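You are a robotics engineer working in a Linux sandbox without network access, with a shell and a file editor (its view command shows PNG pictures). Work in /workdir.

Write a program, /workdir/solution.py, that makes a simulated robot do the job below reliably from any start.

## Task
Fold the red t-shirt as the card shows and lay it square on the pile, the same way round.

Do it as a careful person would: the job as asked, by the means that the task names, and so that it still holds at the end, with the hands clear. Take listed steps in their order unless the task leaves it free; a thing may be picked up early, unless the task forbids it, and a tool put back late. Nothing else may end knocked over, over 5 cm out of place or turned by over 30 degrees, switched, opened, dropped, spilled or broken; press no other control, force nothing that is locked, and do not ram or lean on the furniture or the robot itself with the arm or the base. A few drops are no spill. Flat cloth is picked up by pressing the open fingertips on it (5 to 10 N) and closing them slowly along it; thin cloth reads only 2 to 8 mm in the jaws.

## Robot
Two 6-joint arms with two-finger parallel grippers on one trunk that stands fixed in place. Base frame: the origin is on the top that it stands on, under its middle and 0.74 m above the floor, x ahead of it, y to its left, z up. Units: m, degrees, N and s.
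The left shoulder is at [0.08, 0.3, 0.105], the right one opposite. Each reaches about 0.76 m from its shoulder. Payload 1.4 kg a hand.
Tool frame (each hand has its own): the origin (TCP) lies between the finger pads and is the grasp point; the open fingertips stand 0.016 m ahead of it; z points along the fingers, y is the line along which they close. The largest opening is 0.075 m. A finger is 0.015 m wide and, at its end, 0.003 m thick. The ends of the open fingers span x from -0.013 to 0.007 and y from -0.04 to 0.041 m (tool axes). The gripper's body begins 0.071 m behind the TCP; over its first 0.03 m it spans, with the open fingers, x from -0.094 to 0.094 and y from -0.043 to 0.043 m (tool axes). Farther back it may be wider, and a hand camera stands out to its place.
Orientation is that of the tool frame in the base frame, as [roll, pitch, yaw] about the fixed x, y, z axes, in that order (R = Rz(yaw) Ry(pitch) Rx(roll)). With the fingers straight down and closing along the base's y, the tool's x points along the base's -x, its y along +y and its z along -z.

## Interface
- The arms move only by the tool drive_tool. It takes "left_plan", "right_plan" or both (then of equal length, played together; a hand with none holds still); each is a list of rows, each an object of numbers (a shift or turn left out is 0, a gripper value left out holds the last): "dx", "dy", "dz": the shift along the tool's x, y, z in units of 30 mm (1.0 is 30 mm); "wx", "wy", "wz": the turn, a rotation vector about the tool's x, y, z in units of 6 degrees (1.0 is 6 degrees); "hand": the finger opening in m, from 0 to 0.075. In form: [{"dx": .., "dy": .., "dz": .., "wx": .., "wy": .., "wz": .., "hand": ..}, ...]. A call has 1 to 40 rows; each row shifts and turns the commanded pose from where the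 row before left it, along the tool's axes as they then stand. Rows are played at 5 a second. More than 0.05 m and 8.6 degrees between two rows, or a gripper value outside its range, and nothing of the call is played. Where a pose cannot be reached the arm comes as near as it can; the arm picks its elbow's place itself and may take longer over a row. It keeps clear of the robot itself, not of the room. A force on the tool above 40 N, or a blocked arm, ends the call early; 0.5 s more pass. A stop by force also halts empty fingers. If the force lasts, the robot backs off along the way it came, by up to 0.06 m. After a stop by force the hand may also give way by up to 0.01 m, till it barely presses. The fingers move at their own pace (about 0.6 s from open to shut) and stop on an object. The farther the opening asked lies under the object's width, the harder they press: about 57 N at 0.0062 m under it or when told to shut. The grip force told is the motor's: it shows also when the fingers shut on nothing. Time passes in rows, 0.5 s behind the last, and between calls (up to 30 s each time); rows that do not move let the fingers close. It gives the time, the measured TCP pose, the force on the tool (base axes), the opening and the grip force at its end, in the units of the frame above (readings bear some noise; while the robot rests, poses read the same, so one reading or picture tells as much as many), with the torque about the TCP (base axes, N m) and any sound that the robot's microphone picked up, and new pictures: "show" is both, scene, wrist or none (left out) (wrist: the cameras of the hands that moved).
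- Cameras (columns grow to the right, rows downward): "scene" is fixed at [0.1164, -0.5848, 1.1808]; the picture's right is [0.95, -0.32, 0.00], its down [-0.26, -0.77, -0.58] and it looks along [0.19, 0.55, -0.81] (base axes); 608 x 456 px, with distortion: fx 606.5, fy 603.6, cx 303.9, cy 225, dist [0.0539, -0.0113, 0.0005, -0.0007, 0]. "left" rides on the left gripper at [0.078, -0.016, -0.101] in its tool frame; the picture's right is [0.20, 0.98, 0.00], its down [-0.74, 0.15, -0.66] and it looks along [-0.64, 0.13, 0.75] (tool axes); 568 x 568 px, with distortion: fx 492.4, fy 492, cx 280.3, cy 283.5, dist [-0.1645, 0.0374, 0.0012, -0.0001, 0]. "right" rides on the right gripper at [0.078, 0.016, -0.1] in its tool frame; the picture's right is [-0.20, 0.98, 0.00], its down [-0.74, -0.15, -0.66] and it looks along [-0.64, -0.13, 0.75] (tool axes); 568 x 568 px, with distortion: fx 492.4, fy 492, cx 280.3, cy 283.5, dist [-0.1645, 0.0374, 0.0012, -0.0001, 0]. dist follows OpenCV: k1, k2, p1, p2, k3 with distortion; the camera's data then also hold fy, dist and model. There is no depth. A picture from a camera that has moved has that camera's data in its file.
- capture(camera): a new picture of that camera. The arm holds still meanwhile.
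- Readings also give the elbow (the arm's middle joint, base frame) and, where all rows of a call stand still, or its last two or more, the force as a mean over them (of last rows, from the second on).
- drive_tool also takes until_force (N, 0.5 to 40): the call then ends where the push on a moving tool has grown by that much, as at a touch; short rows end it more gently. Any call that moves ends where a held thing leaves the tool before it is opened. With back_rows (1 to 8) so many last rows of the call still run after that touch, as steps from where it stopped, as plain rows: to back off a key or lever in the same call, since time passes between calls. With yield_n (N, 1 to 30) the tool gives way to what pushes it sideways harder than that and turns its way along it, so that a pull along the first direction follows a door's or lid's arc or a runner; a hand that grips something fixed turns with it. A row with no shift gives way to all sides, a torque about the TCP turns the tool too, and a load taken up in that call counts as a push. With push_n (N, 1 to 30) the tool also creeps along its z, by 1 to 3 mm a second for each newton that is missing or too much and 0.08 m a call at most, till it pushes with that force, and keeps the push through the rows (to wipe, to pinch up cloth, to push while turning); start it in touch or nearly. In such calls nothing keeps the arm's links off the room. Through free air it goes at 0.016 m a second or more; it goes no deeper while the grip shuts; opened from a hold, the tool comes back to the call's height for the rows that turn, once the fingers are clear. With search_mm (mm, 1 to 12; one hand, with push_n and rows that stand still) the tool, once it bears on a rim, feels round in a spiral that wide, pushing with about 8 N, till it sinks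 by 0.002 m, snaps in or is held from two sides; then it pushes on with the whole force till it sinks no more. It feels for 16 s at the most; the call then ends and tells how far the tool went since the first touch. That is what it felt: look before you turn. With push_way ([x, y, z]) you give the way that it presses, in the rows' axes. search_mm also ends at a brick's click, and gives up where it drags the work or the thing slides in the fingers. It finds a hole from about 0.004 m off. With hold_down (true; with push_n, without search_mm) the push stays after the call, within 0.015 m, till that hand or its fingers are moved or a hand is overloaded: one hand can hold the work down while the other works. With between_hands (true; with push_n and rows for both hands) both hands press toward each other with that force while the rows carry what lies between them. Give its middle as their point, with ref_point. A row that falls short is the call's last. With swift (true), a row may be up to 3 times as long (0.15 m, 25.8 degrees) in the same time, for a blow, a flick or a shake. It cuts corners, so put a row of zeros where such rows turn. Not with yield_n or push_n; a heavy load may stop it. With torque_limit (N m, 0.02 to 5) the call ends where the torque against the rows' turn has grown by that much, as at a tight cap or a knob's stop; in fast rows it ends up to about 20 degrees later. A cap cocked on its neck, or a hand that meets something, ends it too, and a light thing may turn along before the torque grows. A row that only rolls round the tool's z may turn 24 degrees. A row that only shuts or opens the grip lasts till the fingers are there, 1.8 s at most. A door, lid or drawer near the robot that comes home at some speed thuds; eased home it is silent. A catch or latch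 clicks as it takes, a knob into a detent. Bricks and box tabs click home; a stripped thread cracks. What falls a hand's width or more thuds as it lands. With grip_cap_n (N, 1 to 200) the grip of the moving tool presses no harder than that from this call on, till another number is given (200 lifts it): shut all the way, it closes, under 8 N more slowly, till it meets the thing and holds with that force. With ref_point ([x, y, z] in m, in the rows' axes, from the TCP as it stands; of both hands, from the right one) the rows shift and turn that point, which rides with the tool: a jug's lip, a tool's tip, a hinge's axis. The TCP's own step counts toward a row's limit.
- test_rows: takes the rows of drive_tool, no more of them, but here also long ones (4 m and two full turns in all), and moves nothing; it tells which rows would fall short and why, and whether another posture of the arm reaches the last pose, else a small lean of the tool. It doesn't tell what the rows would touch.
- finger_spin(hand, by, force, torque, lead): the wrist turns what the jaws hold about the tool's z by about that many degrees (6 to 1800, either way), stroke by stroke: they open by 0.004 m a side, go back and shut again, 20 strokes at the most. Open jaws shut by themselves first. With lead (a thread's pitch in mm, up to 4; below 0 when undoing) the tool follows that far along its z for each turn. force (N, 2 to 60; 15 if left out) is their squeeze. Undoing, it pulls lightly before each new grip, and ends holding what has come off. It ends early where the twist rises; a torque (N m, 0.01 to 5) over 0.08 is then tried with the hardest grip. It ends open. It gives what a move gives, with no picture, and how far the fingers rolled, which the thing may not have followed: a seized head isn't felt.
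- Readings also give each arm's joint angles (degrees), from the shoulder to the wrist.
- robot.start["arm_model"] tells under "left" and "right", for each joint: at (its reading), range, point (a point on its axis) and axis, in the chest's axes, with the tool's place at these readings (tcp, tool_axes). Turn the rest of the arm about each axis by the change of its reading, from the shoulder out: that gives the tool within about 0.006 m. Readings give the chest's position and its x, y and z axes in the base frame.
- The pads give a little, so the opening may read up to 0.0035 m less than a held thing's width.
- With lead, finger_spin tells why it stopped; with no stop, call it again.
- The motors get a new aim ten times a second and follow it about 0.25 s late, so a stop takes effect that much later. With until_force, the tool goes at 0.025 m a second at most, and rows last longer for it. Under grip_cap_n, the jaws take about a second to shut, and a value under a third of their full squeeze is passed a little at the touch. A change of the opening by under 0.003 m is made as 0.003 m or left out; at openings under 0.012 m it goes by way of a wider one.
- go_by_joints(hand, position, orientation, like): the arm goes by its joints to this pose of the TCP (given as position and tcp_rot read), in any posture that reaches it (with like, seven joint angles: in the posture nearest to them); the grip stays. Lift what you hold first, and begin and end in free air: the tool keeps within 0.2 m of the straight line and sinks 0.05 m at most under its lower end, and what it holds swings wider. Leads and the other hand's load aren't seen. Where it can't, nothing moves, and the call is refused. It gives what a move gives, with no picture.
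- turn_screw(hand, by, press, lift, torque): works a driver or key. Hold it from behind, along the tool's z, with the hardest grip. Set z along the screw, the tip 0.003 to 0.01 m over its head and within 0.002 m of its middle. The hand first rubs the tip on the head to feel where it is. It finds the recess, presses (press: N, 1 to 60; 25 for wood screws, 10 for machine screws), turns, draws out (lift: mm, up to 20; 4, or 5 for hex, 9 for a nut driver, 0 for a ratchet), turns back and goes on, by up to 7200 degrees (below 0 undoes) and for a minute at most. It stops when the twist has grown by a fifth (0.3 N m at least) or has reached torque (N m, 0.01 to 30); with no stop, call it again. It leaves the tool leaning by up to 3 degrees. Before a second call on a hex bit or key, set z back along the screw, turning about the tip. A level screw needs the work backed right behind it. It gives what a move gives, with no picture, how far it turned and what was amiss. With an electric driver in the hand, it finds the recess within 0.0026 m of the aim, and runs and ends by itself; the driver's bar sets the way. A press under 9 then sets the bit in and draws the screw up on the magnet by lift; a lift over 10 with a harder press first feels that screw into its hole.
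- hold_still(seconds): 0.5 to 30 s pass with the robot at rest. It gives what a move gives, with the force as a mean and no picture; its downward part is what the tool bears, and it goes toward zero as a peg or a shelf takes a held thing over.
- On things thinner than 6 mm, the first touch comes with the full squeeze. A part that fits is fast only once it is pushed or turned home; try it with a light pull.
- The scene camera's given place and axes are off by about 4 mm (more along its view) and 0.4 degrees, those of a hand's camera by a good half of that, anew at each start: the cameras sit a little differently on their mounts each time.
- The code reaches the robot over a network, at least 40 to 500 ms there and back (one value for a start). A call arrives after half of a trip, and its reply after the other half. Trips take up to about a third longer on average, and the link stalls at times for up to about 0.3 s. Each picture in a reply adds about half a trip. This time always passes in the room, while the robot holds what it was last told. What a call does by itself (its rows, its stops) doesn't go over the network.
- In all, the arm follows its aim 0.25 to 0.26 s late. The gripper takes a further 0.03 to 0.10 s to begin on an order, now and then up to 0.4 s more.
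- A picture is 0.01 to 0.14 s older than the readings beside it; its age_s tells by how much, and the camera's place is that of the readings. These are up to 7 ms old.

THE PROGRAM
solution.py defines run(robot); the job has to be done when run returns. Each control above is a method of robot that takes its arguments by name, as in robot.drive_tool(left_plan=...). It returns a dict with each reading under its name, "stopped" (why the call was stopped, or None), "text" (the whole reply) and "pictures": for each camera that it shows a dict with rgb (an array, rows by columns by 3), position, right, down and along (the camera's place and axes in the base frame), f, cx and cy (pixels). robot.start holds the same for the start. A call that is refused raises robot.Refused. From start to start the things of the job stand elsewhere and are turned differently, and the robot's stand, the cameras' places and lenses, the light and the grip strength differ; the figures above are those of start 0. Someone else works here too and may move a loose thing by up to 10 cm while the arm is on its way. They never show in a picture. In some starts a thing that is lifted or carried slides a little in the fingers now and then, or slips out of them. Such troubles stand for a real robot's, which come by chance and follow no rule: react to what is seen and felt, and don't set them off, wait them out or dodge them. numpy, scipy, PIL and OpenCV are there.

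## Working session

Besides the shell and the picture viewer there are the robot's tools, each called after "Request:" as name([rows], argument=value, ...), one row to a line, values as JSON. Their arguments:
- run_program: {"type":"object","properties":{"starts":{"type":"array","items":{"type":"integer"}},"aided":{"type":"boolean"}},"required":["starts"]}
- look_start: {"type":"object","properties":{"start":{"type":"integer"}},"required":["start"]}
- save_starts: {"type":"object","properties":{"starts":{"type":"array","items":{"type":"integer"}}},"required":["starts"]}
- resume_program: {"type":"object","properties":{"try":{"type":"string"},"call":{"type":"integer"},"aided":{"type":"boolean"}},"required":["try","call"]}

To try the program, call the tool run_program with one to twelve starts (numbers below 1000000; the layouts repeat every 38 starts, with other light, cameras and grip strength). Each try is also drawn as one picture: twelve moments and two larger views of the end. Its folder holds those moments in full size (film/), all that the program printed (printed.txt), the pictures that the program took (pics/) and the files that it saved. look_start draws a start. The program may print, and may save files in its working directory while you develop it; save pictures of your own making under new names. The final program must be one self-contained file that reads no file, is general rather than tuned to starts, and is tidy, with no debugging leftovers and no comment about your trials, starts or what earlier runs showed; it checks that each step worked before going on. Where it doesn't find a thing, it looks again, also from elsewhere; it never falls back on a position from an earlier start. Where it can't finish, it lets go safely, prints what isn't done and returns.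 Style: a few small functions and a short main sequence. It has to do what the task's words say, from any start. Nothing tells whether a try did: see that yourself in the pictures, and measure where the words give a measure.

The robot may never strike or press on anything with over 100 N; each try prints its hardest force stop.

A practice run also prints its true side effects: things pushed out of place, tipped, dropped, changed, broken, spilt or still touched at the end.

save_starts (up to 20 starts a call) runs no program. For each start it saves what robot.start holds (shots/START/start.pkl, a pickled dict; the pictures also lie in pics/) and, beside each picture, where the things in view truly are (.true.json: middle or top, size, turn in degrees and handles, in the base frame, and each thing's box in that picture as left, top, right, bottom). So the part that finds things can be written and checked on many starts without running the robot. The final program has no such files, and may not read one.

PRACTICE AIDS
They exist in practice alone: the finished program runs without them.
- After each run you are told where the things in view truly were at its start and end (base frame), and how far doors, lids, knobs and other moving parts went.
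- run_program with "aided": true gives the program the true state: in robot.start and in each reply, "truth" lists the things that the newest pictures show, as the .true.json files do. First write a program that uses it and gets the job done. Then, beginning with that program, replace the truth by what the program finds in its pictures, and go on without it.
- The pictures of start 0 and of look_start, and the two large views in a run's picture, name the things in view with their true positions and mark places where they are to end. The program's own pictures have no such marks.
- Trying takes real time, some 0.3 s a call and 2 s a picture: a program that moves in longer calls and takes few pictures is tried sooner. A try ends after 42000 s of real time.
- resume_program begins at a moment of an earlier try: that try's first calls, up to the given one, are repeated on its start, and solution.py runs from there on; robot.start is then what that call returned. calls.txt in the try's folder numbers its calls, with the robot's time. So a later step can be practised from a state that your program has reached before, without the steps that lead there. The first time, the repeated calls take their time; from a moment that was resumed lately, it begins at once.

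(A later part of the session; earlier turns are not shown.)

```bash
cd /workdir/dev; cat parts/f_shirt.py
```

```text
# ------------------------------------------------------------------------------------------- the shirt's shapes

# Length, half the body's width, half the folded width, and how much cloth a pinch at an edge takes.
LENGTH, BODY, STRIP, BITE = 0.44, 0.155, 0.088, 0.022
# The width of the flap that a side fold makes at the hem, and how far above the hem that fold is pinched.
FLAP, HEM_GRIP = 0.068, 0.05
NECK = [(-0.05, -0.14), (-0.012, -0.058), (0, -0.05), (-0.008, 0), (0, 0.05), (-0.012, 0.058), (-0.05, 0.14)]
HALF_FOLDED = [(-0.19, -0.14), (-0.197, -0.18), (-0.115, -0.225), *NECK[:-1], (-0.03, STRIP),
               (-LENGTH, STRIP), (-LENGTH, -0.135), (-0.19, -0.14)]


def sided(outline, side):
    """An outline of a shirt whose left side (1) is folded in, for either side."""
    return (np.array(outline) * [1, side])[::side]


def end_of(depth, half_width):
    """The outline of a square end at the origin, with its two sides."""
    return [(depth, half_width), (0, half_width), (0, -half_width), (depth, -half_width)]


def shows_print(shirt):
    return shirt.holes.sum() * CELL ** 2 > 0.001


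def hem_frame(shirt, depth):
    """The pose of the hem, if it shows with so much of both sides. No end that is near the print is the hem."""
    hem, miss = shirt.fit(end_of(depth, BODY))
    near_print = shows_print(shirt) and np.median(local(hem, CELLS[shirt.holes])[:, 0]) < 0.14
    return hem if miss < 0.28 and not near_print else None


def hem_corners(shirt, trail):
    """The ends of the hem, if it shows as a square end, or as a straight edge from the corner that trailed."""
    hem = hem_frame(shirt, 0.11)
    if hem is not None:
        return put(hem, [(0, BODY), (0, -BODY)])
    points, _, angles = shirt.tips()
    for first in np.argsort(-dot(points, trail))[:int(trail.any())]:
        for other in points[np.maximum(angles, angles[first]) < 120]:
            edge = np.linspace(points[first], other, 12)
            if 0.2 < norm(edge[0] - other) < 0.28 and np.abs(shirt.inside(edge)).max() < 0.014:
                return edge[[0, -1]]
    return None


def flat_frame(shirt):
    """The pose of a shirt that lies spread out and where its hem ends, or None if it doesn't."""
    hem = hem_frame(shirt, 0.17)
    length = 0 if hem is None else shirt.extreme(hem, (1, 0), y=(-0.08, 0.08))[0]
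    return (shifted(hem, length), -length) if 0.31 < length < 0.47 else None


def half_frame(shirt, side):
    """A half-folded shirt's pose, going by its folded edge, and how far its collar lies toward the open side."""
    pose, miss = shirt.fit(sided(HALF_FOLDED, side))
    if miss > 0.6:
        raise Failed("the first side is not folded in straight")
    pose = shirt.fit(sided([(-0.04, STRIP), (-LENGTH, STRIP), (-LENGTH, 0)], side), pose, (0.02, 0.02, 5))[0]
    top = shirt.extreme(pose, (1, 0), y=(-0.08, 0.08))[0]
    collar = shirt.fit(sided(NECK[:-1], side), shifted(pose, top), (0.012, 0.035, 12))[0]
    return pose, -0.7 * side * local(pose, collar)[1]


def is_even(shirt, pose, side):
    """Whether a half-folded shirt has its full length, and a straight open side at about its due distance."""
    xs = np.linspace(0.03 - LENGTH, -0.25, 7)
    border = shirt.border(pose, -side, xs)
    line = np.polyval(np.polyfit(xs, border, 1), xs)
    return (shirt.extreme(pose, (1, 0), y=(-0.08, 0.08))[0] > -0.028 and np.abs(border - line).max() < 0.009
            and BODY - 0.042 < line.min() and line.max() < BODY + 0.025)


def packet_frame(shirt, angle):
    """Pose and size of a folded shirt whose collar points roughly along angle."""
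    pose, size = np.r_[shirt.centre[:2], angle], PILE_SIZE
    for within in (30, 6):
        pose, miss = shirt.fit(box(*size), pose, (0.015, 0.015, within))
        low, high = shirt.extent(pose)
        pose, size = shifted(pose, *(low + high) / 2), high - low
    if miss > 0.8 or np.abs(size - PILE_SIZE).max() > 0.03 or beyond(pose, size, shirt.rim).max() > 0.025:
        raise Failed("the folded shirt is not square or not of the pile's size")
    return pose, size


def collar_offset(shirt, pose):
    """How far a folded shirt's collar lies from the middle of its width."""
    top = shifted(pose, shirt.extreme(pose, (1, 0))[0])
    return abs(local(pose, shirt.fit([(-0.02, -0.075), *NECK[1:-1], (-0.02, 0.075)], top, (0.012, 0.045, 15))[0])[1])


def collar_marks(pile, pose):
    """How strongly dark seams show where the collar of a folded shirt at this pose would be."""
    patch, total = put(pose, grid(np.arange(0.04, 0.08, CELL), np.arange(-0.045, 0.045, CELL))), 0
    for view in pile.views:
        seams = np.abs(tints(view, 2)[2] - tints(view, 7)[2]) * view["unhidden"]
        total = total + at(from_above(view, np.dstack([seams, view["unhidden"]]), PILE_TOP), patch).sum(0)
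    return total[0] / (total[1] + 1)


def pile_frame(pile):
    pose = pile.fit(PILE_OUTLINE)[0]
    pose = max(pose, shifted(pose, 0, 0, 180), key=lambda way: collar_marks(pile, way))
    pose, miss = pile.fit(PILE_OUTLINE, pose, (0.015, 0.015, 8))
    if miss > 0.5:
        raise Failed("the pile was not made out")
    return pose


# ------------------------------------------------------------------------------------------- where to work on it

PLACES = grid(np.arange(0.1, 0.56, 0.015), np.arange(-0.39, 0.4, 0.015), np.arange(-180, 180, 7.5))

# The hands' way up from a packet's fold, and down onto the pile.
FLIP_GRIP = 0.068
FLIP_LIFT = np.array([[(x, y, z) for y in (FLIP_GRIP, -FLIP_GRIP)]
                      for x, z in ((-0.09, 0.006), (-0.058, 0.1), (-0.032, 0.215))])
FLIP_LAY = np.array([[(x, y, z + PILE_TOP) for y in (-FLIP_GRIP, FLIP_GRIP)] for x, z in (
    (0.146, 0.22), (0.119, 0.18), (0.084, 0.145), (0.029, 0.09), (-0.022, 0.04), (-0.058, 0.02))])

# How much a push may turn the pile in a metre, and how long it may be.
PUSH_BENDS, PUSH_LENGTHS = np.arange(-180, 181, 30)[:, None], np.arange(0, 0.19, 0.012)


def arc(start, end):
    """The way of points that are folded over from start to end."""
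    t = np.linspace(0, np.pi, 7)[:, None, None]
    rise = 0.42 * norm(end - start)[:, None] * np.sin(t)
    return start + (end - start) * (t / (2 * np.pi) + (1 - np.cos(t)) / 4) + rise * UP


def laying(length, far):
    """Distance from its end point, and height, along the way of a hand that lays down a hanging cloth.

    The hand starts at far; if that is less than the cloth's length, the rest is laid as a pleat.
    """
    near = 0.18 + (length - far) / 2
    slope = [(far - share * length, (0.98 - 0.96 * share) * length) for share in (0.55, 0.72)]
    if far < length:
        slope = [(near, length - 0.9 * (far - near)), (near - 0.02, 0.06), (near / 2 + 0.01, 0.045)]
    between = ((far + slope[0][0]) / 2, (length + slope[0][1]) / 2 - 0.005)
    return np.array([(far, length + 0.06), (far, length - 0.015), between, *slope, (0.04, 0.03), (0, 0.007)])


def laying_back(end, length, far, width):
    """The (left, right) places of hands that lay a cloth down along -x."""
    return np.array([[(end + x, y, z) for y in (width / 2, -width / 2)] for x, z in laying(length, far)])


def laying_sideways(side):
    """The (left, right) places of hands that lay a shirt down by the line of its first fold."""
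    way = laying(STRIP + 0.24, STRIP + 0.29)
    way[0, 1] -= 0.03
    ends = (-0.017 - BITE, HEM_GRIP - LENGTH)[::side]
    return np.array([[(x, side * (STRIP - y), z) for x in ends] for y, z in way])


def on_trunk(x, half_width):
    """For all places, the cost of a rectangle of cloth being near the trunk."""
    trunk = -dot(turn(UP, -PLACES[:, 2]), level(PLACES)[:, None])
    return excess(0.08 - norm(trunk - np.clip(trunk, (x[0], -half_width, 0), (x[1], half_width, 0))), 0.015)


def lay_cost(room, lay):
    """For all places, the rough cost of the hands' way while they lay the shirt down."""
    way = np.r_[lay[1:], (lay[-4:-1] + lay[-3:]) / 2]
    return strain(put(PLACES, lay[[0, -4, -3, -1]])) + room.brushing(put(PLACES, way)).sum((1, 2))


def cheapest(rough, *planners, places=PLACES, tries=7):
    """The least cost of all places, and that place. Paths are planned and counted in for those of least rough cost."""
    guess, found = rough.copy(), []
    for _ in range(tries):
        k = guess.argmin()
        extra = 0.5 * sum(planner(places[k]).cost.sum() for planner in planners)
        found.append((rough[k] + extra, k))
        apart = norm(wrap(places - places[k]) / np.resize([0.04, 0.04, 12], places.shape[1]))
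        guess = np.maximum(guess, rough + extra * np.exp(-apart ** 2))
    return min(found)[0], places[min(found)[1]]


def plan_fold(room, tips, yaw, lean, spins=()):
    """The path of a fold. Where the hands come close, each pair of the given spins is tried to keep them apart."""
    pairs = [list(pair[:, None] + [0, 180]) for pair in grid(spins, spins)]
    return best_of(plan(room, HANDS, tips[:, left_first(tips)], yaw, lean, spins=pair) for pair in pairs or [None])


def plan_hang(room, grips, yaw, lay, slack=15, spins=None):
    """A path that lifts the shirt by its grips, spreads the hands above the start of lay, and goes along that."""
    halfway = level(0.65 * grips + 0.35 * lay[0]) + lay[0, 0, 2] / 2 * UP
    loose = min(norm(grips[0] - grips[1]), norm(lay[0, 0] - lay[0, 1]))
    tips = np.r_[[grips], narrowed(np.array([halfway, lay[0]]), loose), lay]
    return plan(room, HANDS, tips, yaw + heading(tips) - heading(tips)[0], slack=slack, spins=spins)


def strip_place(room, side):
    """Where to lay the shirt with this side folded in, so that the other folds can be made there."""
    lay, outline = laying_sideways(side), along(sided(HALF_FOLDED, side), 0.11)[0]
    edge = np.array([(0.015 - LENGTH, -side * (BODY - 0.012), 0), (-0.125, -side * 0.225, 0)])
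    hem = np.array([(0.012 - LENGTH, y, 0) for y in (0.063, -0.063)])
    second = arc(edge, edge * [1, -1, 1] - vec(0, 2 * side * STRIP))
    last = arc(hem, hem * [0, 1, 1] + (-0.03, 0, 0.018))
    rough = (2 * room.crowding(put(PLACES, outline), 0.02) + 6 * room.crowding(put(PLACES, edge), 0.04)
             + on_trunk((-LENGTH, 0), STRIP) + lay_cost(room, lay)
             + least_strain(put(PLACES, second[[0, -1]])) + 0.7 * least_strain(put(PLACES, last[::3])))
    return cheapest(rough, lambda place: plan_fold(room, put(place, last), place[2] + 90, 0.45),
                    lambda place: plan_hang(room, put(place, lay[-1] * [1, -1, 0]), place[2], put(place, lay)), tries=14)


def fold_line(hem, side, border=BODY, middle=-0.008):
    """The (left, right) ends of the fold that takes in a shirt's right side (side 1) or its left."""
    return np.array([(-0.03, -side * (middle + STRIP)), (hem, -side * (border - FLAP))])[::side]


def first_cost(room, ends):
    return 2 * strain(ends[..., None, :, :]) + room.crowding(ends, 0.06) + room.brushing(ends).sum(-1)


def flat_lay(room, grips, yaw):
    """The hands' way to lay the shirt flat by its hem, with a pleat where the table is short."""
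    found = []
    for length in (0.41, 0.365, 0.32):
        lay = laying_back(BITE - length, LENGTH - BITE, length - BITE, 0.26)
        onward = [cost + first_cost(room, put(PLACES, fold_line(-length, side)))
                  for side, (cost, _) in room.strips.items()]
        rough = (lay_cost(room, lay) + on_trunk((-length, 0), BODY) + np.min(onward, 0)
                 + 0.5 * room.crowding(put(PLACES, [*NECK[::2], (-length, BODY), (-length, -BODY)]), 0.035)
                 + 0.1 * room.crowding(put(PLACES, [(-0.15, 0.22), (-0.15, -0.22)]), 0))
        cost, place = cheapest(rough, lambda place: plan_hang(room, grips, yaw, put(place, lay)))
        found.append((cost + excess(LENGTH - length, 0.05), put(place, lay)))
    return min(found, key=lambda option: option[0])[1]


def open_lay(room, grips, yaw):
    """The hands' way to lay the shirt down by its cuffs, so that they can reach its hem afterwards."""
    lay, hem = laying_back(-0.28, 0.36, 0.37, 0.485), put(PLACES, [(0, BODY), (0, -BODY)])
    lay[-2:, :, 2] += 0.02
    body = put(PLACES, grid([0.07, -0.056, -0.14, -0.224], [-0.15, -0.05, 0.05, 0.15]))
    rough = (lay_cost(room, lay) + on_trunk((-0.28, 0), 0.22)
             + (0.5 * room.brushing(hem) + excess(0.12 - room.distance(hem + 0.08 * UP), 0.025)).sum(1)
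             + room.crowding(hem, 0.07) + 2 * least_strain(hem[:, None]) + 3 * room.crowding(put(PLACES, lay[-1]), 0.05)
             + room.crowding(body, 0) + 8 * (room.distance(body) == 0).sum(1))
    return put(cheapest(rough, lambda place: plan_hang(room, grips, yaw, put(place, lay), 45))[1], lay)


def packet_crowding(room, poses, margin=0.02):
    """Cost of a folded shirt at each of the poses lacking room, or catching on something."""
    rim = np.linspace(box(*PILE_SIZE)[:-1], box(*PILE_SIZE)[1:], 7, endpoint=False)
    catching = excess(0.025 - at(room.from_things, put(poses, rim)).min((-1, -2)), 0.009)
    return room.crowding(put(poses, grid([-0.5, 0, 0.5], [-0.5, 0, 0.5]) * PILE_SIZE), margin) + catching


def out_of_the_way(room):
    """The place for the pile, nearest to its own, that leaves room to spread the shirt out."""
    shifts = grid(np.arange(-20, 21), np.arange(-20, 21), [0]) * 0.02
    places, shift = room.own_place() + shifts, norm(shifts)
    cost = (packet_crowding(room, places, 0.04) + 20 * shift + 2 * (shift > 0)
            + excess(0.5 - norm(level(places) - vec(0.25)), 0.035)
            + np.min([stretch(hand, level(places)) for hand in HANDS], 0))
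    return places[cost.argmin()]


def lane(pose, size, pile):
    """The width of the lane between a rectangle and the pile."""
    lines = np.stack([pose[..., 2], pose[..., 2] + 90, pile[..., 2], pile[..., 2] + 90])
    spans = [np.abs(toward(lines - p[..., 2])[..., :2]) @ s for p, s in ((pose, size), (pile, PILE_SIZE))]
    return (np.abs(dot(toward(lines), level(pose - pile))) - sum(spans) / 2).max(0)


def too_near(packet, pile):
    """Cost of the packet, or of the hands that take it by its fold, being near the pile."""
    fold = put(packet, FLIP_LIFT[0, :, :2].mean(0)) + packet * UP
    return excess(0.04 - lane(packet, PILE_SIZE, pile), 0.012) + excess(0.03 - lane(fold, (0.09, 0.37), pile), 0.012)


def turning_over(lift, lay):
    """The (left, right) way of hands that lift a packet, swing it round in front of the trunk and lay it down."""
    order = left_first(np.r_[lift, lay])
    ends = np.array([lift[-1], lay[0]])[:, order]
    angles, share = wrap(bearing(ends[:, 0] - ends[:, 1]) - 90) + 90, np.array([[1 / 3], [2 / 3]])
    middles = ends[1].mean(0) + (1 - share) * level(ends[0] - ends[1]).mean(0)
    spans = FLIP_GRIP * toward(angles[0] + share * (angles[1] - angles[0])) * [[1], [-1]]
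    return np.r_[lift[:, order], middles[:, None] + spans, lay[:, order]]


def plan_flip(room, lift, lay):
    tips = turning_over(lift, lay)
    return plan(room, HANDS, tips, heading(tips), lean=1.0, steady=60)


def off_arc(starts, goal):
    """Rough cost of pushing the pile from the starts to the goal, which is best done along one slight arc."""
    far, swing = norm(level(goal - starts)), wrap(goal - starts)[:, 2]
    slant = np.abs(wrap(4 * (bearing(goal - starts) - goal[2] + swing / 2))) / 4
    wrists = level(starts) + 0.2 * unit(level(starts - goal))
    return (30 * far + (swing / (3 + 80 * far)) ** 4 + excess(far * np.sin(np.radians(slant)), 0.02)
            + excess(np.min([norm(level(wrists - BASE[hand])) for hand in HANDS], 0) - 0.43, 0.025))


def flip_strain(pairs):
    """Rough cost of the hands' way with a packet: high up and far out they have to lean, which wrings it."""
    far = norm(level(pairs - [BASE[hand] for hand in HANDS])) + pairs[..., 2] / 2
    return strain(pairs) + excess(far - 0.57, 0.035).max((-1, -2))


def flip_places(room, packet):
    """Where the packet and the pile are to lie, so that both hands can turn the one over onto the other."""
    room.keep_off()
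    spots = np.r_[[packet], PLACES[::5]]
    docks = room.pile - grid(np.arange(-0.26, 0.45, 0.02), np.arange(-0.44, 0.45, 0.02), np.arange(-60, 61, 10))
    spot_cost = packet_crowding(room, spots) + 3 * (spots != packet).any(1) + np.abs(wrap(spots - packet)[:, 2]) / 45
    dock_cost = packet_crowding(room, docks, 0.05) + off_arc(docks, room.own_place()) + 2 * (docks != room.pile).any(1)
    options, rough = [], []
    for order in (1, -1):
        lifting = spot_cost + flip_strain(put(spots, FLIP_LIFT[:, ::order]))
        landing = dock_cost + flip_strain(put(docks, FLIP_LAY[:, ::order]))
        i, j = grid(np.argsort(lifting)[:1000], np.argsort(landing)[:100]).astype(int).T
        options.append(np.c_[spots[i], docks[j]])
        rough.append(lifting[i] + landing[j] + too_near(spots[i], docks[j])
                     + excess(0.04 - lane(spots[i], PILE_SIZE, (docks[j] + room.pile) / 2), 0.012))
    best = cheapest(np.concatenate(rough), lambda o: plan_flip(room, put(o[:3], FLIP_LIFT), put(o[3:], FLIP_LAY)),
                    places=np.concatenate(options), tries=12)[1]
    room.keep_off(room.pile)
    return best[:3], best[3:]


def slide_way(room, start, goal):
    """Poses by which a packet gets to the goal without brushing anything."""
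    change = np.r_[(goal - start)[:2], wrap(goal[2] - start[2])]
    vias = grid(np.arange(-0.16, 0.17, 0.02), np.arange(-0.16, 0.17, 0.02), [0, 0.5, 1])
    vias = np.c_[vias[:, :2] + change[:2] / 2, vias[:, 2] * change[2]][:, None]
    share = np.linspace(0, 1, 9)[1:, None]
    ways = start + np.concatenate([0 * vias, vias * share, vias + (change - vias) * share], 1)
    effort = ((np.diff(ways, axis=1) * [60, 60, 0.06]) ** 2).sum((1, 2))
    return ways[(packet_crowding(room, ways).sum(1) + effort).argmin(), ::2]


def plan_either(room, tips, yaw, lean, slack):
    """The path of whichever hand goes along tips better."""
    return best_of(plan(room, (hand,), tips[:, None], yaw[:, None], lean, slack) for hand in HANDS)


@dataclass
class Slide:
    """The fingertips' path, the pose to which it takes a folded shirt, their opening and their downward force."""
    path: Path
    end: np.ndarray
    opening: float
    force: float


def plan_slide(room, start, goal):
    """The open fingertips take the packet along by its middle."""
    way = slide_way(room, start, goal)
    return Slide(plan_either(room, level(way), way[:, 2] + 90, 0, 90), goal, 0.075, 5)


def plan_tow(room, start, goal):
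    """The shut fingertips draw the pile from near its middle, lest it tip; where the way is narrow, they push it."""
    way = slide_way(room, start, goal)
    crowding = packet_crowding(room, way)
    if crowding.max() > crowding[[0, -1]].max() + 8:
        return plan_push(room, start, goal)
    tips = level(way) + 0.035 * toward(bearing(goal - start) + way[:, 2] - way[-1, 2]) + PILE_TOP * UP
    return Slide(plan_either(room, tips, way[:, 2], 0, 90), way[-1], 0, 6)


def pushes(room, starts):
    """The pile's pose, the fingertips' place and yaw, and the cost, for each start, face, bend and length of push."""
    face, depth = np.array([[0, 90, 180, 270], np.tile(PILE_SIZE, 2) / 2 + 0.013])[..., None, None]
    swing = PUSH_BENDS * PUSH_LENGTHS
    yaw = starts[:, 2, None, None, None] + face + swing
    poses = put(starts, PUSH_LENGTHS[:, None] * toward(face + swing / 2)) + (yaw - face)[..., None] * UP
    tips = (level(poses) + 0.01 * UP - (depth + 0.03 * (PUSH_LENGTHS == 0))[..., None] * toward(yaw)
            + 0.00006 * PUSH_BENDS[..., None] * toward(yaw - 90))
    axes = tool(yaw[:, :, :1, :, None, None] + [[0], [180]], np.outer([1, -1], [0, 20, 40]))
    hands = np.min([rated(room, hand, tips[:, :, :1, :, None, None], axes)[2] + [3, 1, 0] for hand in HANDS], -1)
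    cost = 2 * np.maximum.accumulate(hands, -2).min((0, -1)) + (PUSH_BENDS / 130) ** 4 + (PUSH_LENGTHS / 0.09) ** 4 + 3
    return poses, tips, yaw, cost + 2 * np.maximum.accumulate(packet_crowding(room, poses) + room.brushing(tips), -1)


def plan_push(room, start, goal):
    """The first of the pushes on the pile's lowest shirt that best take it to the goal, or None if none would help."""
    def amiss(poses):
        return excess(norm(level(goal - poses)), 0.009) + excess(np.abs(wrap(goal - poses)[..., 2]), 10)

    poses, tips, yaw, cost = pushes(room, start[None])
    ends, costs, firsts, best = poses.reshape(-1, 3), cost.ravel(), np.arange(cost.size), (amiss(start), 0)
    for _ in range(4):
        k = (costs + amiss(ends)).argmin()
        best = min(best, (costs[k] + amiss(ends[k]), firsts[k]))
        order = np.argsort(costs + 100 * norm(level(goal - ends)) + (wrap(goal - ends)[:, 2] / 8) ** 2)
        kept = order[np.sort(np.unique(ends[order] // [0.025, 0.025, 10], axis=0, return_index=True)[1])[:30]]
        ends, _, _, further = pushes(room, ends[kept])
        ends, costs, firsts = ends.reshape(-1, 3), (costs[kept] + further.T).T.ravel(), firsts[kept].repeat(cost.size)
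    *push, length = np.unravel_index(best[1], cost.shape)
    way = (*push, np.unique(np.linspace(0, length, 6).round().astype(int)))
    return Slide(plan_either(room, tips[way], yaw[way], -0.5, 0), poses[way][-1], 0.075, 0) if length else None
```

```bash
cd /workdir/dev; cat parts/e_plan.py parts/g_moves.py
```

```text
# ---------------------------------------------------------------------------------------------------- planning

HOVER = 0.09
DETOURS = grid([0.2, 0.5, 0.8], [0, -25, 25], [0, -20], [0, -20, 20], [0, -30], [0], [0])
LEANS = grid(np.arange(-40, 100, 8), np.arange(-36, 37, 12))


@dataclass
class Path:
    """Tips and axes of the hands: above the cloth, on it, along their way, and twice on leaving it."""
    hands: tuple
    tips: np.ndarray
    axes: np.ndarray
    spins: list
    cost: np.ndarray

    def step(self, k, shift=0.0, width=None, **options):
        tips = narrowed(self.tips[k], width) if width else self.tips[k]
        return Step(dict(zip(self.hands, zip(tips + shift, self.axes[k]))), **options)

    def steps(self, first, last, speed, spin=60, press=0):
        return [self.step(k, speed=speed, spin=spin, press=press) for k in range(len(self.tips))[first:last]]


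def narrowed(pairs, width):
    middle = pairs.mean(-2, keepdims=True)
    return middle + unit(pairs - middle) * width / 2


def heading(pairs):
    """For each of a row of pairs of points, the direction from the second to the first."""
    return np.unwrap(bearing(pairs[:, 0] - pairs[:, 1]), period=360)[:, None]


def nearer_hand(point):
    return "left" if point[1] > 0 else "right"


def stretch(hand, points):
    """Rough cost of a hand being too far out, too near its foot or behind the trunk."""
    foot, flat, z = BASE[hand][:2], points[..., :2], np.minimum(points[..., 2], 0.2)
    return (excess(norm(flat - foot) - 0.45 - z / 2, 0.075) + excess(0.2 + z / 4 - norm(flat - foot), 0.03)
            + excess(0.16 - off_line(np.zeros(2), foot, flat), 0.03) + excess(0.1 - flat[..., 0], 0.02))


def strain(pairs):
    """Rough cost of the worst of a row of (left, right) places of the hands."""
    left, right, a, b = level(pairs[..., 0, :]), level(pairs[..., 1, :]), level(BASE["left"]), level(BASE["right"])

    def parts(p, q, r, s):
        return np.cross(q - p, r - p)[..., 2] * np.cross(q - p, s - p)[..., 2] < 0

    apart = np.minimum(off_line(left, b, right), off_line(right, a, left))
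    return (stretch("left", pairs[..., 0, :]) + stretch("right", pairs[..., 1, :])
            + excess(np.minimum(0.22, norm(left - right)) - apart, 0.035)
            + 50 * (parts(a, left, b, right) & parts(b, right, a, left))).max(-1)


def least_strain(pairs):
    return np.minimum(strain(pairs), strain(pairs[..., ::-1, :]))


def left_first(pairs):
    """The slice that gives each hand the points of a row of pairs that suit it."""
    return slice(None, None, 1 if strain(pairs) < strain(pairs[:, ::-1]) else -1)


def risk(room, centres):
    """Cost of an arm's balls being near the robot or the room."""
    return excess(0.035 - own_gap(centres), 0.009) + np.minimum(excess(0.04 - room.clearance(centres), 0.014), 80)


def rated(room, hand, tips, axes):
    """Joint angles, balls and cost of poses."""
    q, margin = joints_for(hand, tips, axes)
    centres = balls(hand, q)
    return q, centres, excess(12 - margin, 5) + risk(room, centres)


def postures(room, hand, tips, yaw, wish, spins):
    """Axes, balls, cost and roll for each spin of the fingers, each point of a path and each lean of the hand."""
    out = np.unwrap(bearing(tips - BASE[hand]), period=360)
    wanted = np.unwrap(yaw, period=360) - out
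    wanted = wrap(wanted[1] + spins[:, None]) + wanted - wanted[1]
    roll = np.clip(wanted, -105, 105)
    leans = toward(out - 90)[:, None] * LEANS[:, :1] + toward(out)[:, None] * LEANS[:, 1:]
    axes, touching = turn(leans) @ tool(out + roll)[:, :, None], tips[:, 2] == tips[1, 2]
    axes[:, touching] = tool((yaw[touching] + spins[:, None])[..., None], np.linspace(-44, 44, len(LEANS)))
    q, centres, cost = rated(room, hand, tips[:, None], axes)
    care = np.where(tips[:, 2] < 0.1, 4, 0.5) + 8 * touching
    cost += (1 - dot(axes[..., 2], wish[:, None])) * care[:, None]
    cost += ((wanted - roll) ** 2 * care / 4000 + (wrap(2 * spins[:, None]) / 60) ** 2 / len(tips))[..., None]
    return axes, centres, cost, q[..., 5]


def smoothest(axes, cost, roll, line):
    """Indices of the spin and of the leans that make the cheapest smooth path, which turns little against line."""
    fingers, held, total, back = axes[..., 2], line[:, None, None] @ axes, cost[:, 0], []
    for k in range(1, cost.shape[1]):
        bend = np.abs(1 - fingers[:, k] @ np.swapaxes(fingers[:, k - 1], 1, 2))
        flips = np.abs(roll[:, k, :, None] - roll[:, k - 1, None]) > 120
        wringing = norm(held[:, k] - np.swapaxes(held[:, k - 1], 1, 2)) if line.any() else 0
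        ways = total[:, None] + (120 if k == 1 else 20) * bend ** 1.5 + 100 * flips + wringing
        back.append(ways.argmin(-1))
        total = ways.min(-1) + cost[:, k]
    spin, *leans = np.unravel_index(total.argmin(), total.shape)
    for best in back[::-1]:
        leans.insert(0, best[spin, leans[0]])
    return spin, np.arange(len(leans)), leans


def clash(a, b):
    return excess(0.035 - gap(a, b), 0.011)


def near_parked(hand, centres):
    """Cost of an arm's balls being near the other arm, which is parked."""
    return clash(centres, balls(HANDS[1 - HANDS.index(hand)], PARKED))


def plan(room, hands, tips, yaw, lean=0.45, slack=15, spins=None, steady=0):
    """Finds the hands' orientations along tips (point, hand), which begin on the cloth and end where it is let go.

    The fingers close across yaw, give or take slack. At the end they point back by lean toward where they came
    from; with a lean below zero they point ahead all the way. steady is the cost of their wringing the cloth, that
    is, of turning by a radian against the line between the hands.
    """
    back = lean * unit(level(tips[-1] - tips[-2]))
    out = tips[-1] + 0.03 * unit(UP + back) + 0.006 * unit(back)
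    yaw = np.pad(yaw + 0 * tips[..., 0], ((1, 2), (0, 0)), "edge")
    above = narrowed(tips[0], max(norm(tips[0, 0] - tips[0, -1]), 0.19)) + HOVER * UP
    tips = np.r_[[above], tips, [out, out + 0.07 * UP]]
    inward = level(tips[:, ::-1] - tips)
    wish = unit(inward) * np.clip((0.24 - norm(inward)) * 3.5, 0, 0.45)[..., None] - UP
    wish[-4 if lean > 0 else 0:-1] -= back
    spins = spins or [grid(np.arange(-slack, slack + 1, 15), [0, 180]).sum(1)] * len(hands)
    axes, centres, cost, roll = zip(*[postures(room, hand, tips[:, i], yaw[:, i], unit(wish[:, i]), spins[i])
                                      for i, hand in enumerate(hands)])
    if len(hands) == 1:
        cost = [cost[0] + near_parked(*hands, *centres)]
    line = steady * unit(inward[:, 0])
    picks, meeting = [smoothest(*own, line) for own in zip(axes, cost, roll)], 0
    for i in (0, 1, 0) * (len(hands) - 1):
        other = centres[1 - i][picks[1 - i]]
        if clash(centres[i][picks[i]], other).sum() > 0.1:
            picks[i] = smoothest(axes[i], cost[i] + clash(centres[i], other[:, None]), roll[i], line)
        both = np.array([centres[i][picks[i]], other])
        meeting = np.maximum(clash(*both), np.r_[clash(*(both[:, :-1] + both[:, 1:]) / 2), 0])
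    axes = np.stack([a[pick] for a, pick in zip(axes, picks)], 1)
    total = meeting + room.brushing(tips).sum(1) + sum(c[pick] for c, pick in zip(cost, picks))
    total[1:] += norm(np.diff(line[:, None, None] @ axes, axis=0)).sum((1, 2))
    return Path(hands, tips, axes, [s[[pick[0]]] for s, pick in zip(spins, picks)], total)


def best_of(paths):
    return min(paths, key=lambda path: path.cost.sum())


def detours(room, starts, goals):
    """For both hands, joint angles to pass on the way to their goals, so as to keep off the room and each other."""
    vias, centres, cost, share = [], [], [], np.linspace(0, 1, 6)[1:, None]
    for hand in HANDS:
        start, goal = starts[hand], goals.get(hand, starts[hand])
        options = DETOURS if hand in goals else DETOURS[:1]
        via = np.clip(start + (goal - start) * options[:, :1] + options[:, 1:], LOW + 1, HIGH - 1)[:, None]
        centres.append(balls(hand, np.concatenate([start + (via - start) * share, via + (goal - via) * share], 1)))
        cost.append((risk(room, centres[-1]) + excess(0.12 - centres[-1][..., :2, 2].min(-1), 0.02)).sum(1)
                    + norm(options[:, 1:]) / 10 + np.abs(options[:, 0] - 0.5))
        vias.append(via[:, 0])
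    left, right = [np.argsort(c)[:20] for c in cost]
    total = cost[0][left, None] + cost[1][right] + clash(centres[0][left, None], centres[1][right]).sum(-1)
    i, j = np.unravel_index(total.argmin(), total.shape)
    return {hand: via for hand, via in zip(HANDS, (vias[0][left[i]], vias[1][right[j]])) if hand in goals}


def sights(room, hand, target, distances):
    """Joint angles, camera place, slant and cost of each way in which a hand's camera can look at the target."""
    slant, side, spin, far = grid(np.arange(0, 57, 8), np.arange(0, 360, 30), np.arange(0, 360, 15), distances).T
    mount, ray = vec(0.081, -0.016 * SIDE[hand], -0.117), unit(vec(-0.45, 0.1 * SIDE[hand], 0.88))
    axes = turn(toward(side), slant) @ tool(spin) @ turn(unit(np.cross(ray, UP)), np.degrees(np.arccos(ray[2])))
    eyes = target - far[:, None] * (axes @ ray)
    tips = eyes - axes @ mount
    q, centres, cost = rated(room, hand, tips, axes)
    return q, eyes, slant, cost + near_parked(hand, centres) + 15 * (0.4 - far) + excess(0.16 - tips[:, 2], 0.02)


def view_postures(room, hand, target, count):
    """Joint angles from which a hand's camera looks down on the target from different sides."""
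    q, eyes, slant, cost = sights(room, hand, target, [0.35, 0.4])
    chosen = []
    for _ in range(count):
        chosen.append((cost + slant / 10).argmin())
        cost += 4 * np.exp(-(norm(eyes - eyes[chosen[-1]]) / 0.12) ** 2)
    return q[chosen]


def overhead_posture(room, target):
    """The hand and the joint angles with which a camera best looks straight down on the target."""
    options = []
    for hand in HANDS:
        q, _, slant, cost = sights(room, hand, target, [0.25, 0.3])
        options.append(((cost + slant).min(), hand, q[(cost + slant).argmin()]))
    return min(options)[1:]


# ----------------------------------------------------------------------------------------------------- looking

def close_views(arms, room, target, count):
    hand = nearer_hand(target)
    return arms.tour(hand, view_postures(room, hand, target, count))


def overhead_views(arms, room, pose, z):
    """Pictures from straight above the corners and the edges of a folded shirt."""
    marks = np.linspace(box(*PILE_SIZE)[:-1], box(*PILE_SIZE)[1:], 2, endpoint=False, axis=1).reshape(-1, 2)
    postures = [overhead_posture(room, target) for target in put(pose, marks) + z * UP]
    return [view for hand in HANDS for view in arms.tour(hand, [q for owner, q in postures if owner == hand])]


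def wide_views(arms, postures):
    return [view for hand in HANDS for view in arms.tour(hand, mirrored(hand, postures))]


def find(arms, room, views, test, z):
    """The shape of a shirt, with more looks where the views miss it or cut it off."""
    try:
        shape = Shape(views, test, z, doubt=0.1)
    except Failed:
        views = views + wide_views(arms, np.r_[TABLE_VIEWS, ROOM_VIEWS])
        shape = Shape(views, test, z, doubt=0.3)
    for _ in range(3):
        blind = shape.rim[at(depth_in(shape.unseen), shape.rim) > -0.008]
        if len(blind) < 3:
            break
        views = views + close_views(arms, room, blind[len(blind) // 2], 1)
        shape = Shape(views, test, z, doubt=0.1)
    return shape


def survey(arms, room, z=0.004):
    return find(arms, room, wide_views(arms, TABLE_VIEWS), is_red, z)


def inspect(arms, room, near, test, z):
    """The shape of a folded shirt, seen from right above it."""
    for _ in range(3):
        shape = find(arms, room, close_views(arms, room, vec(*near[:2], z), 3), test, z)
        if norm(shape.centre[:2] - near[:2]) < 0.05:
            break
        near = shape.centre
    return shape


def find_packet(arms, room, near, under=0.0):
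    shirt = inspect(arms, room, near, is_red, under + 0.012)
    return shirt, *packet_frame(shirt, near[2])


def check_covers(shirt, pose, size):
    """The shirt on the pile has to cover the pile and show its front."""
    blue, other = votes(shirt.views, is_blue, PILE_TOP - 0.005)
    if (beyond(pose, size, CELLS[(blue > 1.5) & (other < 0.5)]) > 0.02).sum() * CELL ** 2 > 0.0001:
        raise Failed("the shirt does not lie square on the pile")
    red, other = votes(shirt.views, is_red, shirt.z)
    if ((other > red) & (beyond(pose, size, CELLS) < -0.02)).sum() * CELL ** 2 < 0.001:
        raise Failed("the shirt's front is not on top")


def find_stack(arms, room, near):
    found = find_packet(arms, room, near, PILE_TOP)
    check_covers(*found)
    return found


def check_neat(shirt, near, tolerance):
    """Measures the shirt on the pile from overhead, and how far its edges can lie from those of the pile under it."""
    both = Shape(shirt.views, lambda view: is_red(view) | is_blue(view), shirt.z, doubt=9)
    pose, size = packet_frame(shirt, near[2])
    if (np.abs(size - PILE_SIZE - 0.003).max() > tolerance - 0.003 or beyond(pose, size, shirt.rim).max() > 0.015
            or collar_offset(Shape(shirt.views, is_red, PILE_TOP, doubt=1), pose) > 0.025):
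        raise Failed("the shirt on the pile is not neat")
    if (np.abs(both.extent(pose)) - np.divide(PILE_FACE, 2) + np.abs(size - PILE_SIZE) / 2).max() > tolerance:
        raise Failed("the shirt does not lie square on the pile")


def find_pile(arms, room, near):
    pile = inspect(arms, room, near, is_blue, 0.035)
    return pile, pile_frame(pile), PILE_SIZE


# ---------------------------------------------------------------------------------------------- handling cloth

def press_on(arms, shirt, path, opening, force):
    """Sets the open fingertips on the path's first point, unless the shirt has been moved."""
    if path.cost.max() > 150:
        raise Missed("the hands cannot make the next move")
    arms.travel({hand: arms.solve(hand, *goal) for hand, goal in path.step(0).goals.items()}, opening, show="wrist")
    if norm(shirt.centre - arms.room.doubted) > 0.005 and shirt.strayed(list(map(arms.view, path.hands))) > 0.2:
        arms.room.doubted = shirt.centre
        raise Missed("the shirt seems to have been moved")
    try:
        arms.go(path.step(1, 0.03 * UP, speed=0.2), path.step(1, 0.014 * UP, rows=1), path.step(1, 0.002 * UP, rows=3),
                path.step(1, rows=2, press=force))
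    except Failed as trouble:
        raise Missed(trouble) from None


def pinch(arms, shirt, path, opening=0.036, force=6):
    press_on(arms, shirt, path, opening, force)
    arms.go(Step(dict.fromkeys(path.hands), 0), path.step(1, 0.02 * UP, rows=2))
    if not all(map(arms.holds, path.hands)):
        raise Missed("the fingers shut on no cloth")


def carry(arms, path, first, last, speed):
    arms.go(*path.steps(first, last, speed))
    if not all(map(arms.holds, path.hands)):
        raise Failed("the cloth slipped out of the fingers")


def let_go(arms, path, opening=0.02):
    arms.go(Step(dict.fromkeys(path.hands), opening), path.step(-2, speed=0.08), path.step(-1))
    arms.trail = unit(level(path.tips[-4] - path.tips[-3]).mean(0))
    arms.park()


def tighten(arms, path, k, lag):
    """Draws the hands apart at a point of the path until the cloth holds them back; returns their distance."""
    for width in np.arange(arms.span() + lag, norm(path.tips[-3, 0] - path.tips[-3, 1]) + 0.095, lag):
        arms.go(path.step(k, width=width, speed=0.2))
        if width - arms.span() > lag:
            break
    return arms.span()


def hang_and_lay(arms, room, shirt, grips, yaw, lay, opening=0.036, slack=15, lag=0.015):
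    """Pinches the shirt at grips, lets it hang from a taut edge and lays it down along lay."""
    path = plan_hang(room, grips, yaw, lay, slack)
    pinch(arms, shirt, path, opening)
    carry(arms, path, 2, 4, 0.2)
    path = plan_hang(room, grips, yaw, narrowed(lay, tighten(arms, path, 3, lag) - 0.002), spins=path.spins)
    for first, last, speed in ((4, 5, 0.1), (5, 6, 0.1), (6, -2, 0.13)):
        carry(arms, path, first, last, speed)
    let_go(arms, path)


def fold_over(arms, room, shirt, points, inward, land, speed, lean, spins=()):
    """Pinches the shirt's edge near two points and folds it over; land tells where the held cloth goes."""
    edge = np.array([shirt.edge(point, inward) for point in points])
    tips = arc(edge + BITE * inward, land(edge + BITE * inward))
    tips[0] = edge + 0.01 * inward
    path = plan_fold(room, tips, bearing(inward) + 90, lean, spins)
    pinch(arms, shirt, path)
    carry(arms, path, 2, 5, speed)
    carry(arms, path, 5, -2, speed)
    let_go(arms, path)


def heap_up(arms, room, shirt, cells, z):
    """Takes the shirt by one of the cells, at height z, and lets it down on the open table."""
    spot = room.open_spot()
    grip = level(cells[norm(cells - spot).argmin()])
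    tips = np.array([grip, grip, (grip + spot) / 2, spot, spot]) + np.outer([z, 0.2, 0.33, 0.3, 0.04], UP)
    path = plan_either(room, tips, np.full(5, room.pile[2]), 0, 90)
    pinch(arms, shirt, path, 0.045)
    carry(arms, path, 2, -2, 0.15)
    let_go(arms, path, 0.04)


def slide(arms, path, force):
    """Takes the fingertips along a path that slides a folded shirt. They keep their force, or else their height."""
    last, rise = len(path.tips) - 3, 0
    for k in range(1, last + 1):
        lag = path.tips[k, 0] - arms.pose(path.hands[0])[0]
        if norm(level(lag)) > 0.045:
            raise Failed("the fingertips have stuck")
        rise = np.clip(-lag[2] if force else rise + 0.7 * lag[2], -0.012, 0.012)
        arms.go(path.step(min(k + 1, last), rise * UP + (k == last) * level(lag), speed=0.08, spin=40, press=force))
    arms.go(path.step(-2, speed=0.1), path.step(-1))
    arms.park()


def put_down(arms):
    """Lays whatever the hands hold up on free table, lets go and parks them."""
    lifted = [hand for hand in HANDS if arms.holds(hand) and arms.pose(hand)[0][2] > 0.05]
    for z in (0.25, 0.04) if lifted else ():
        goals, arms.trail = dict.fromkeys(HANDS, PARKED), vec(0)
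        for hand in lifted:
            spot = arms.room.open_spot() + vec(0, 0.12 * SIDE[hand] * (len(lifted) - 1), z)
            goals[hand] = spot, tool(bearing(spot - BASE[hand]))
        with suppress(Failed):
            arms.go(Step(goals, speed=0.15))
    poses = {hand: arms.pose(hand) for hand in HANDS}
    low = {hand: (level(tip) + HOVER * UP, axes) for hand, (tip, axes) in poses.items() if tip[2] < HOVER}
    with suppress(Failed):
        arms.go(Step(dict.fromkeys(HANDS), 0.04), Step(low, speed=0.15))
    with suppress(Failed):
        arms.park()


@contextmanager
def may_miss(arms, kind=Missed):
    """Lets go after a missed hold, so that the step can be tried again."""
    try:
        yield
    except kind as trouble:
        print("Looking again:", trouble)
        put_down(arms)


def persistent(step):
    """Repeats a step, which begins with a look, while it misses its hold."""
    def tries(arms, room, *known):
        for _ in range(3):
            with may_miss(arms):
                return step(arms, room, *known)
        raise Failed("the fingers got no hold of the shirt")
    return tries
```

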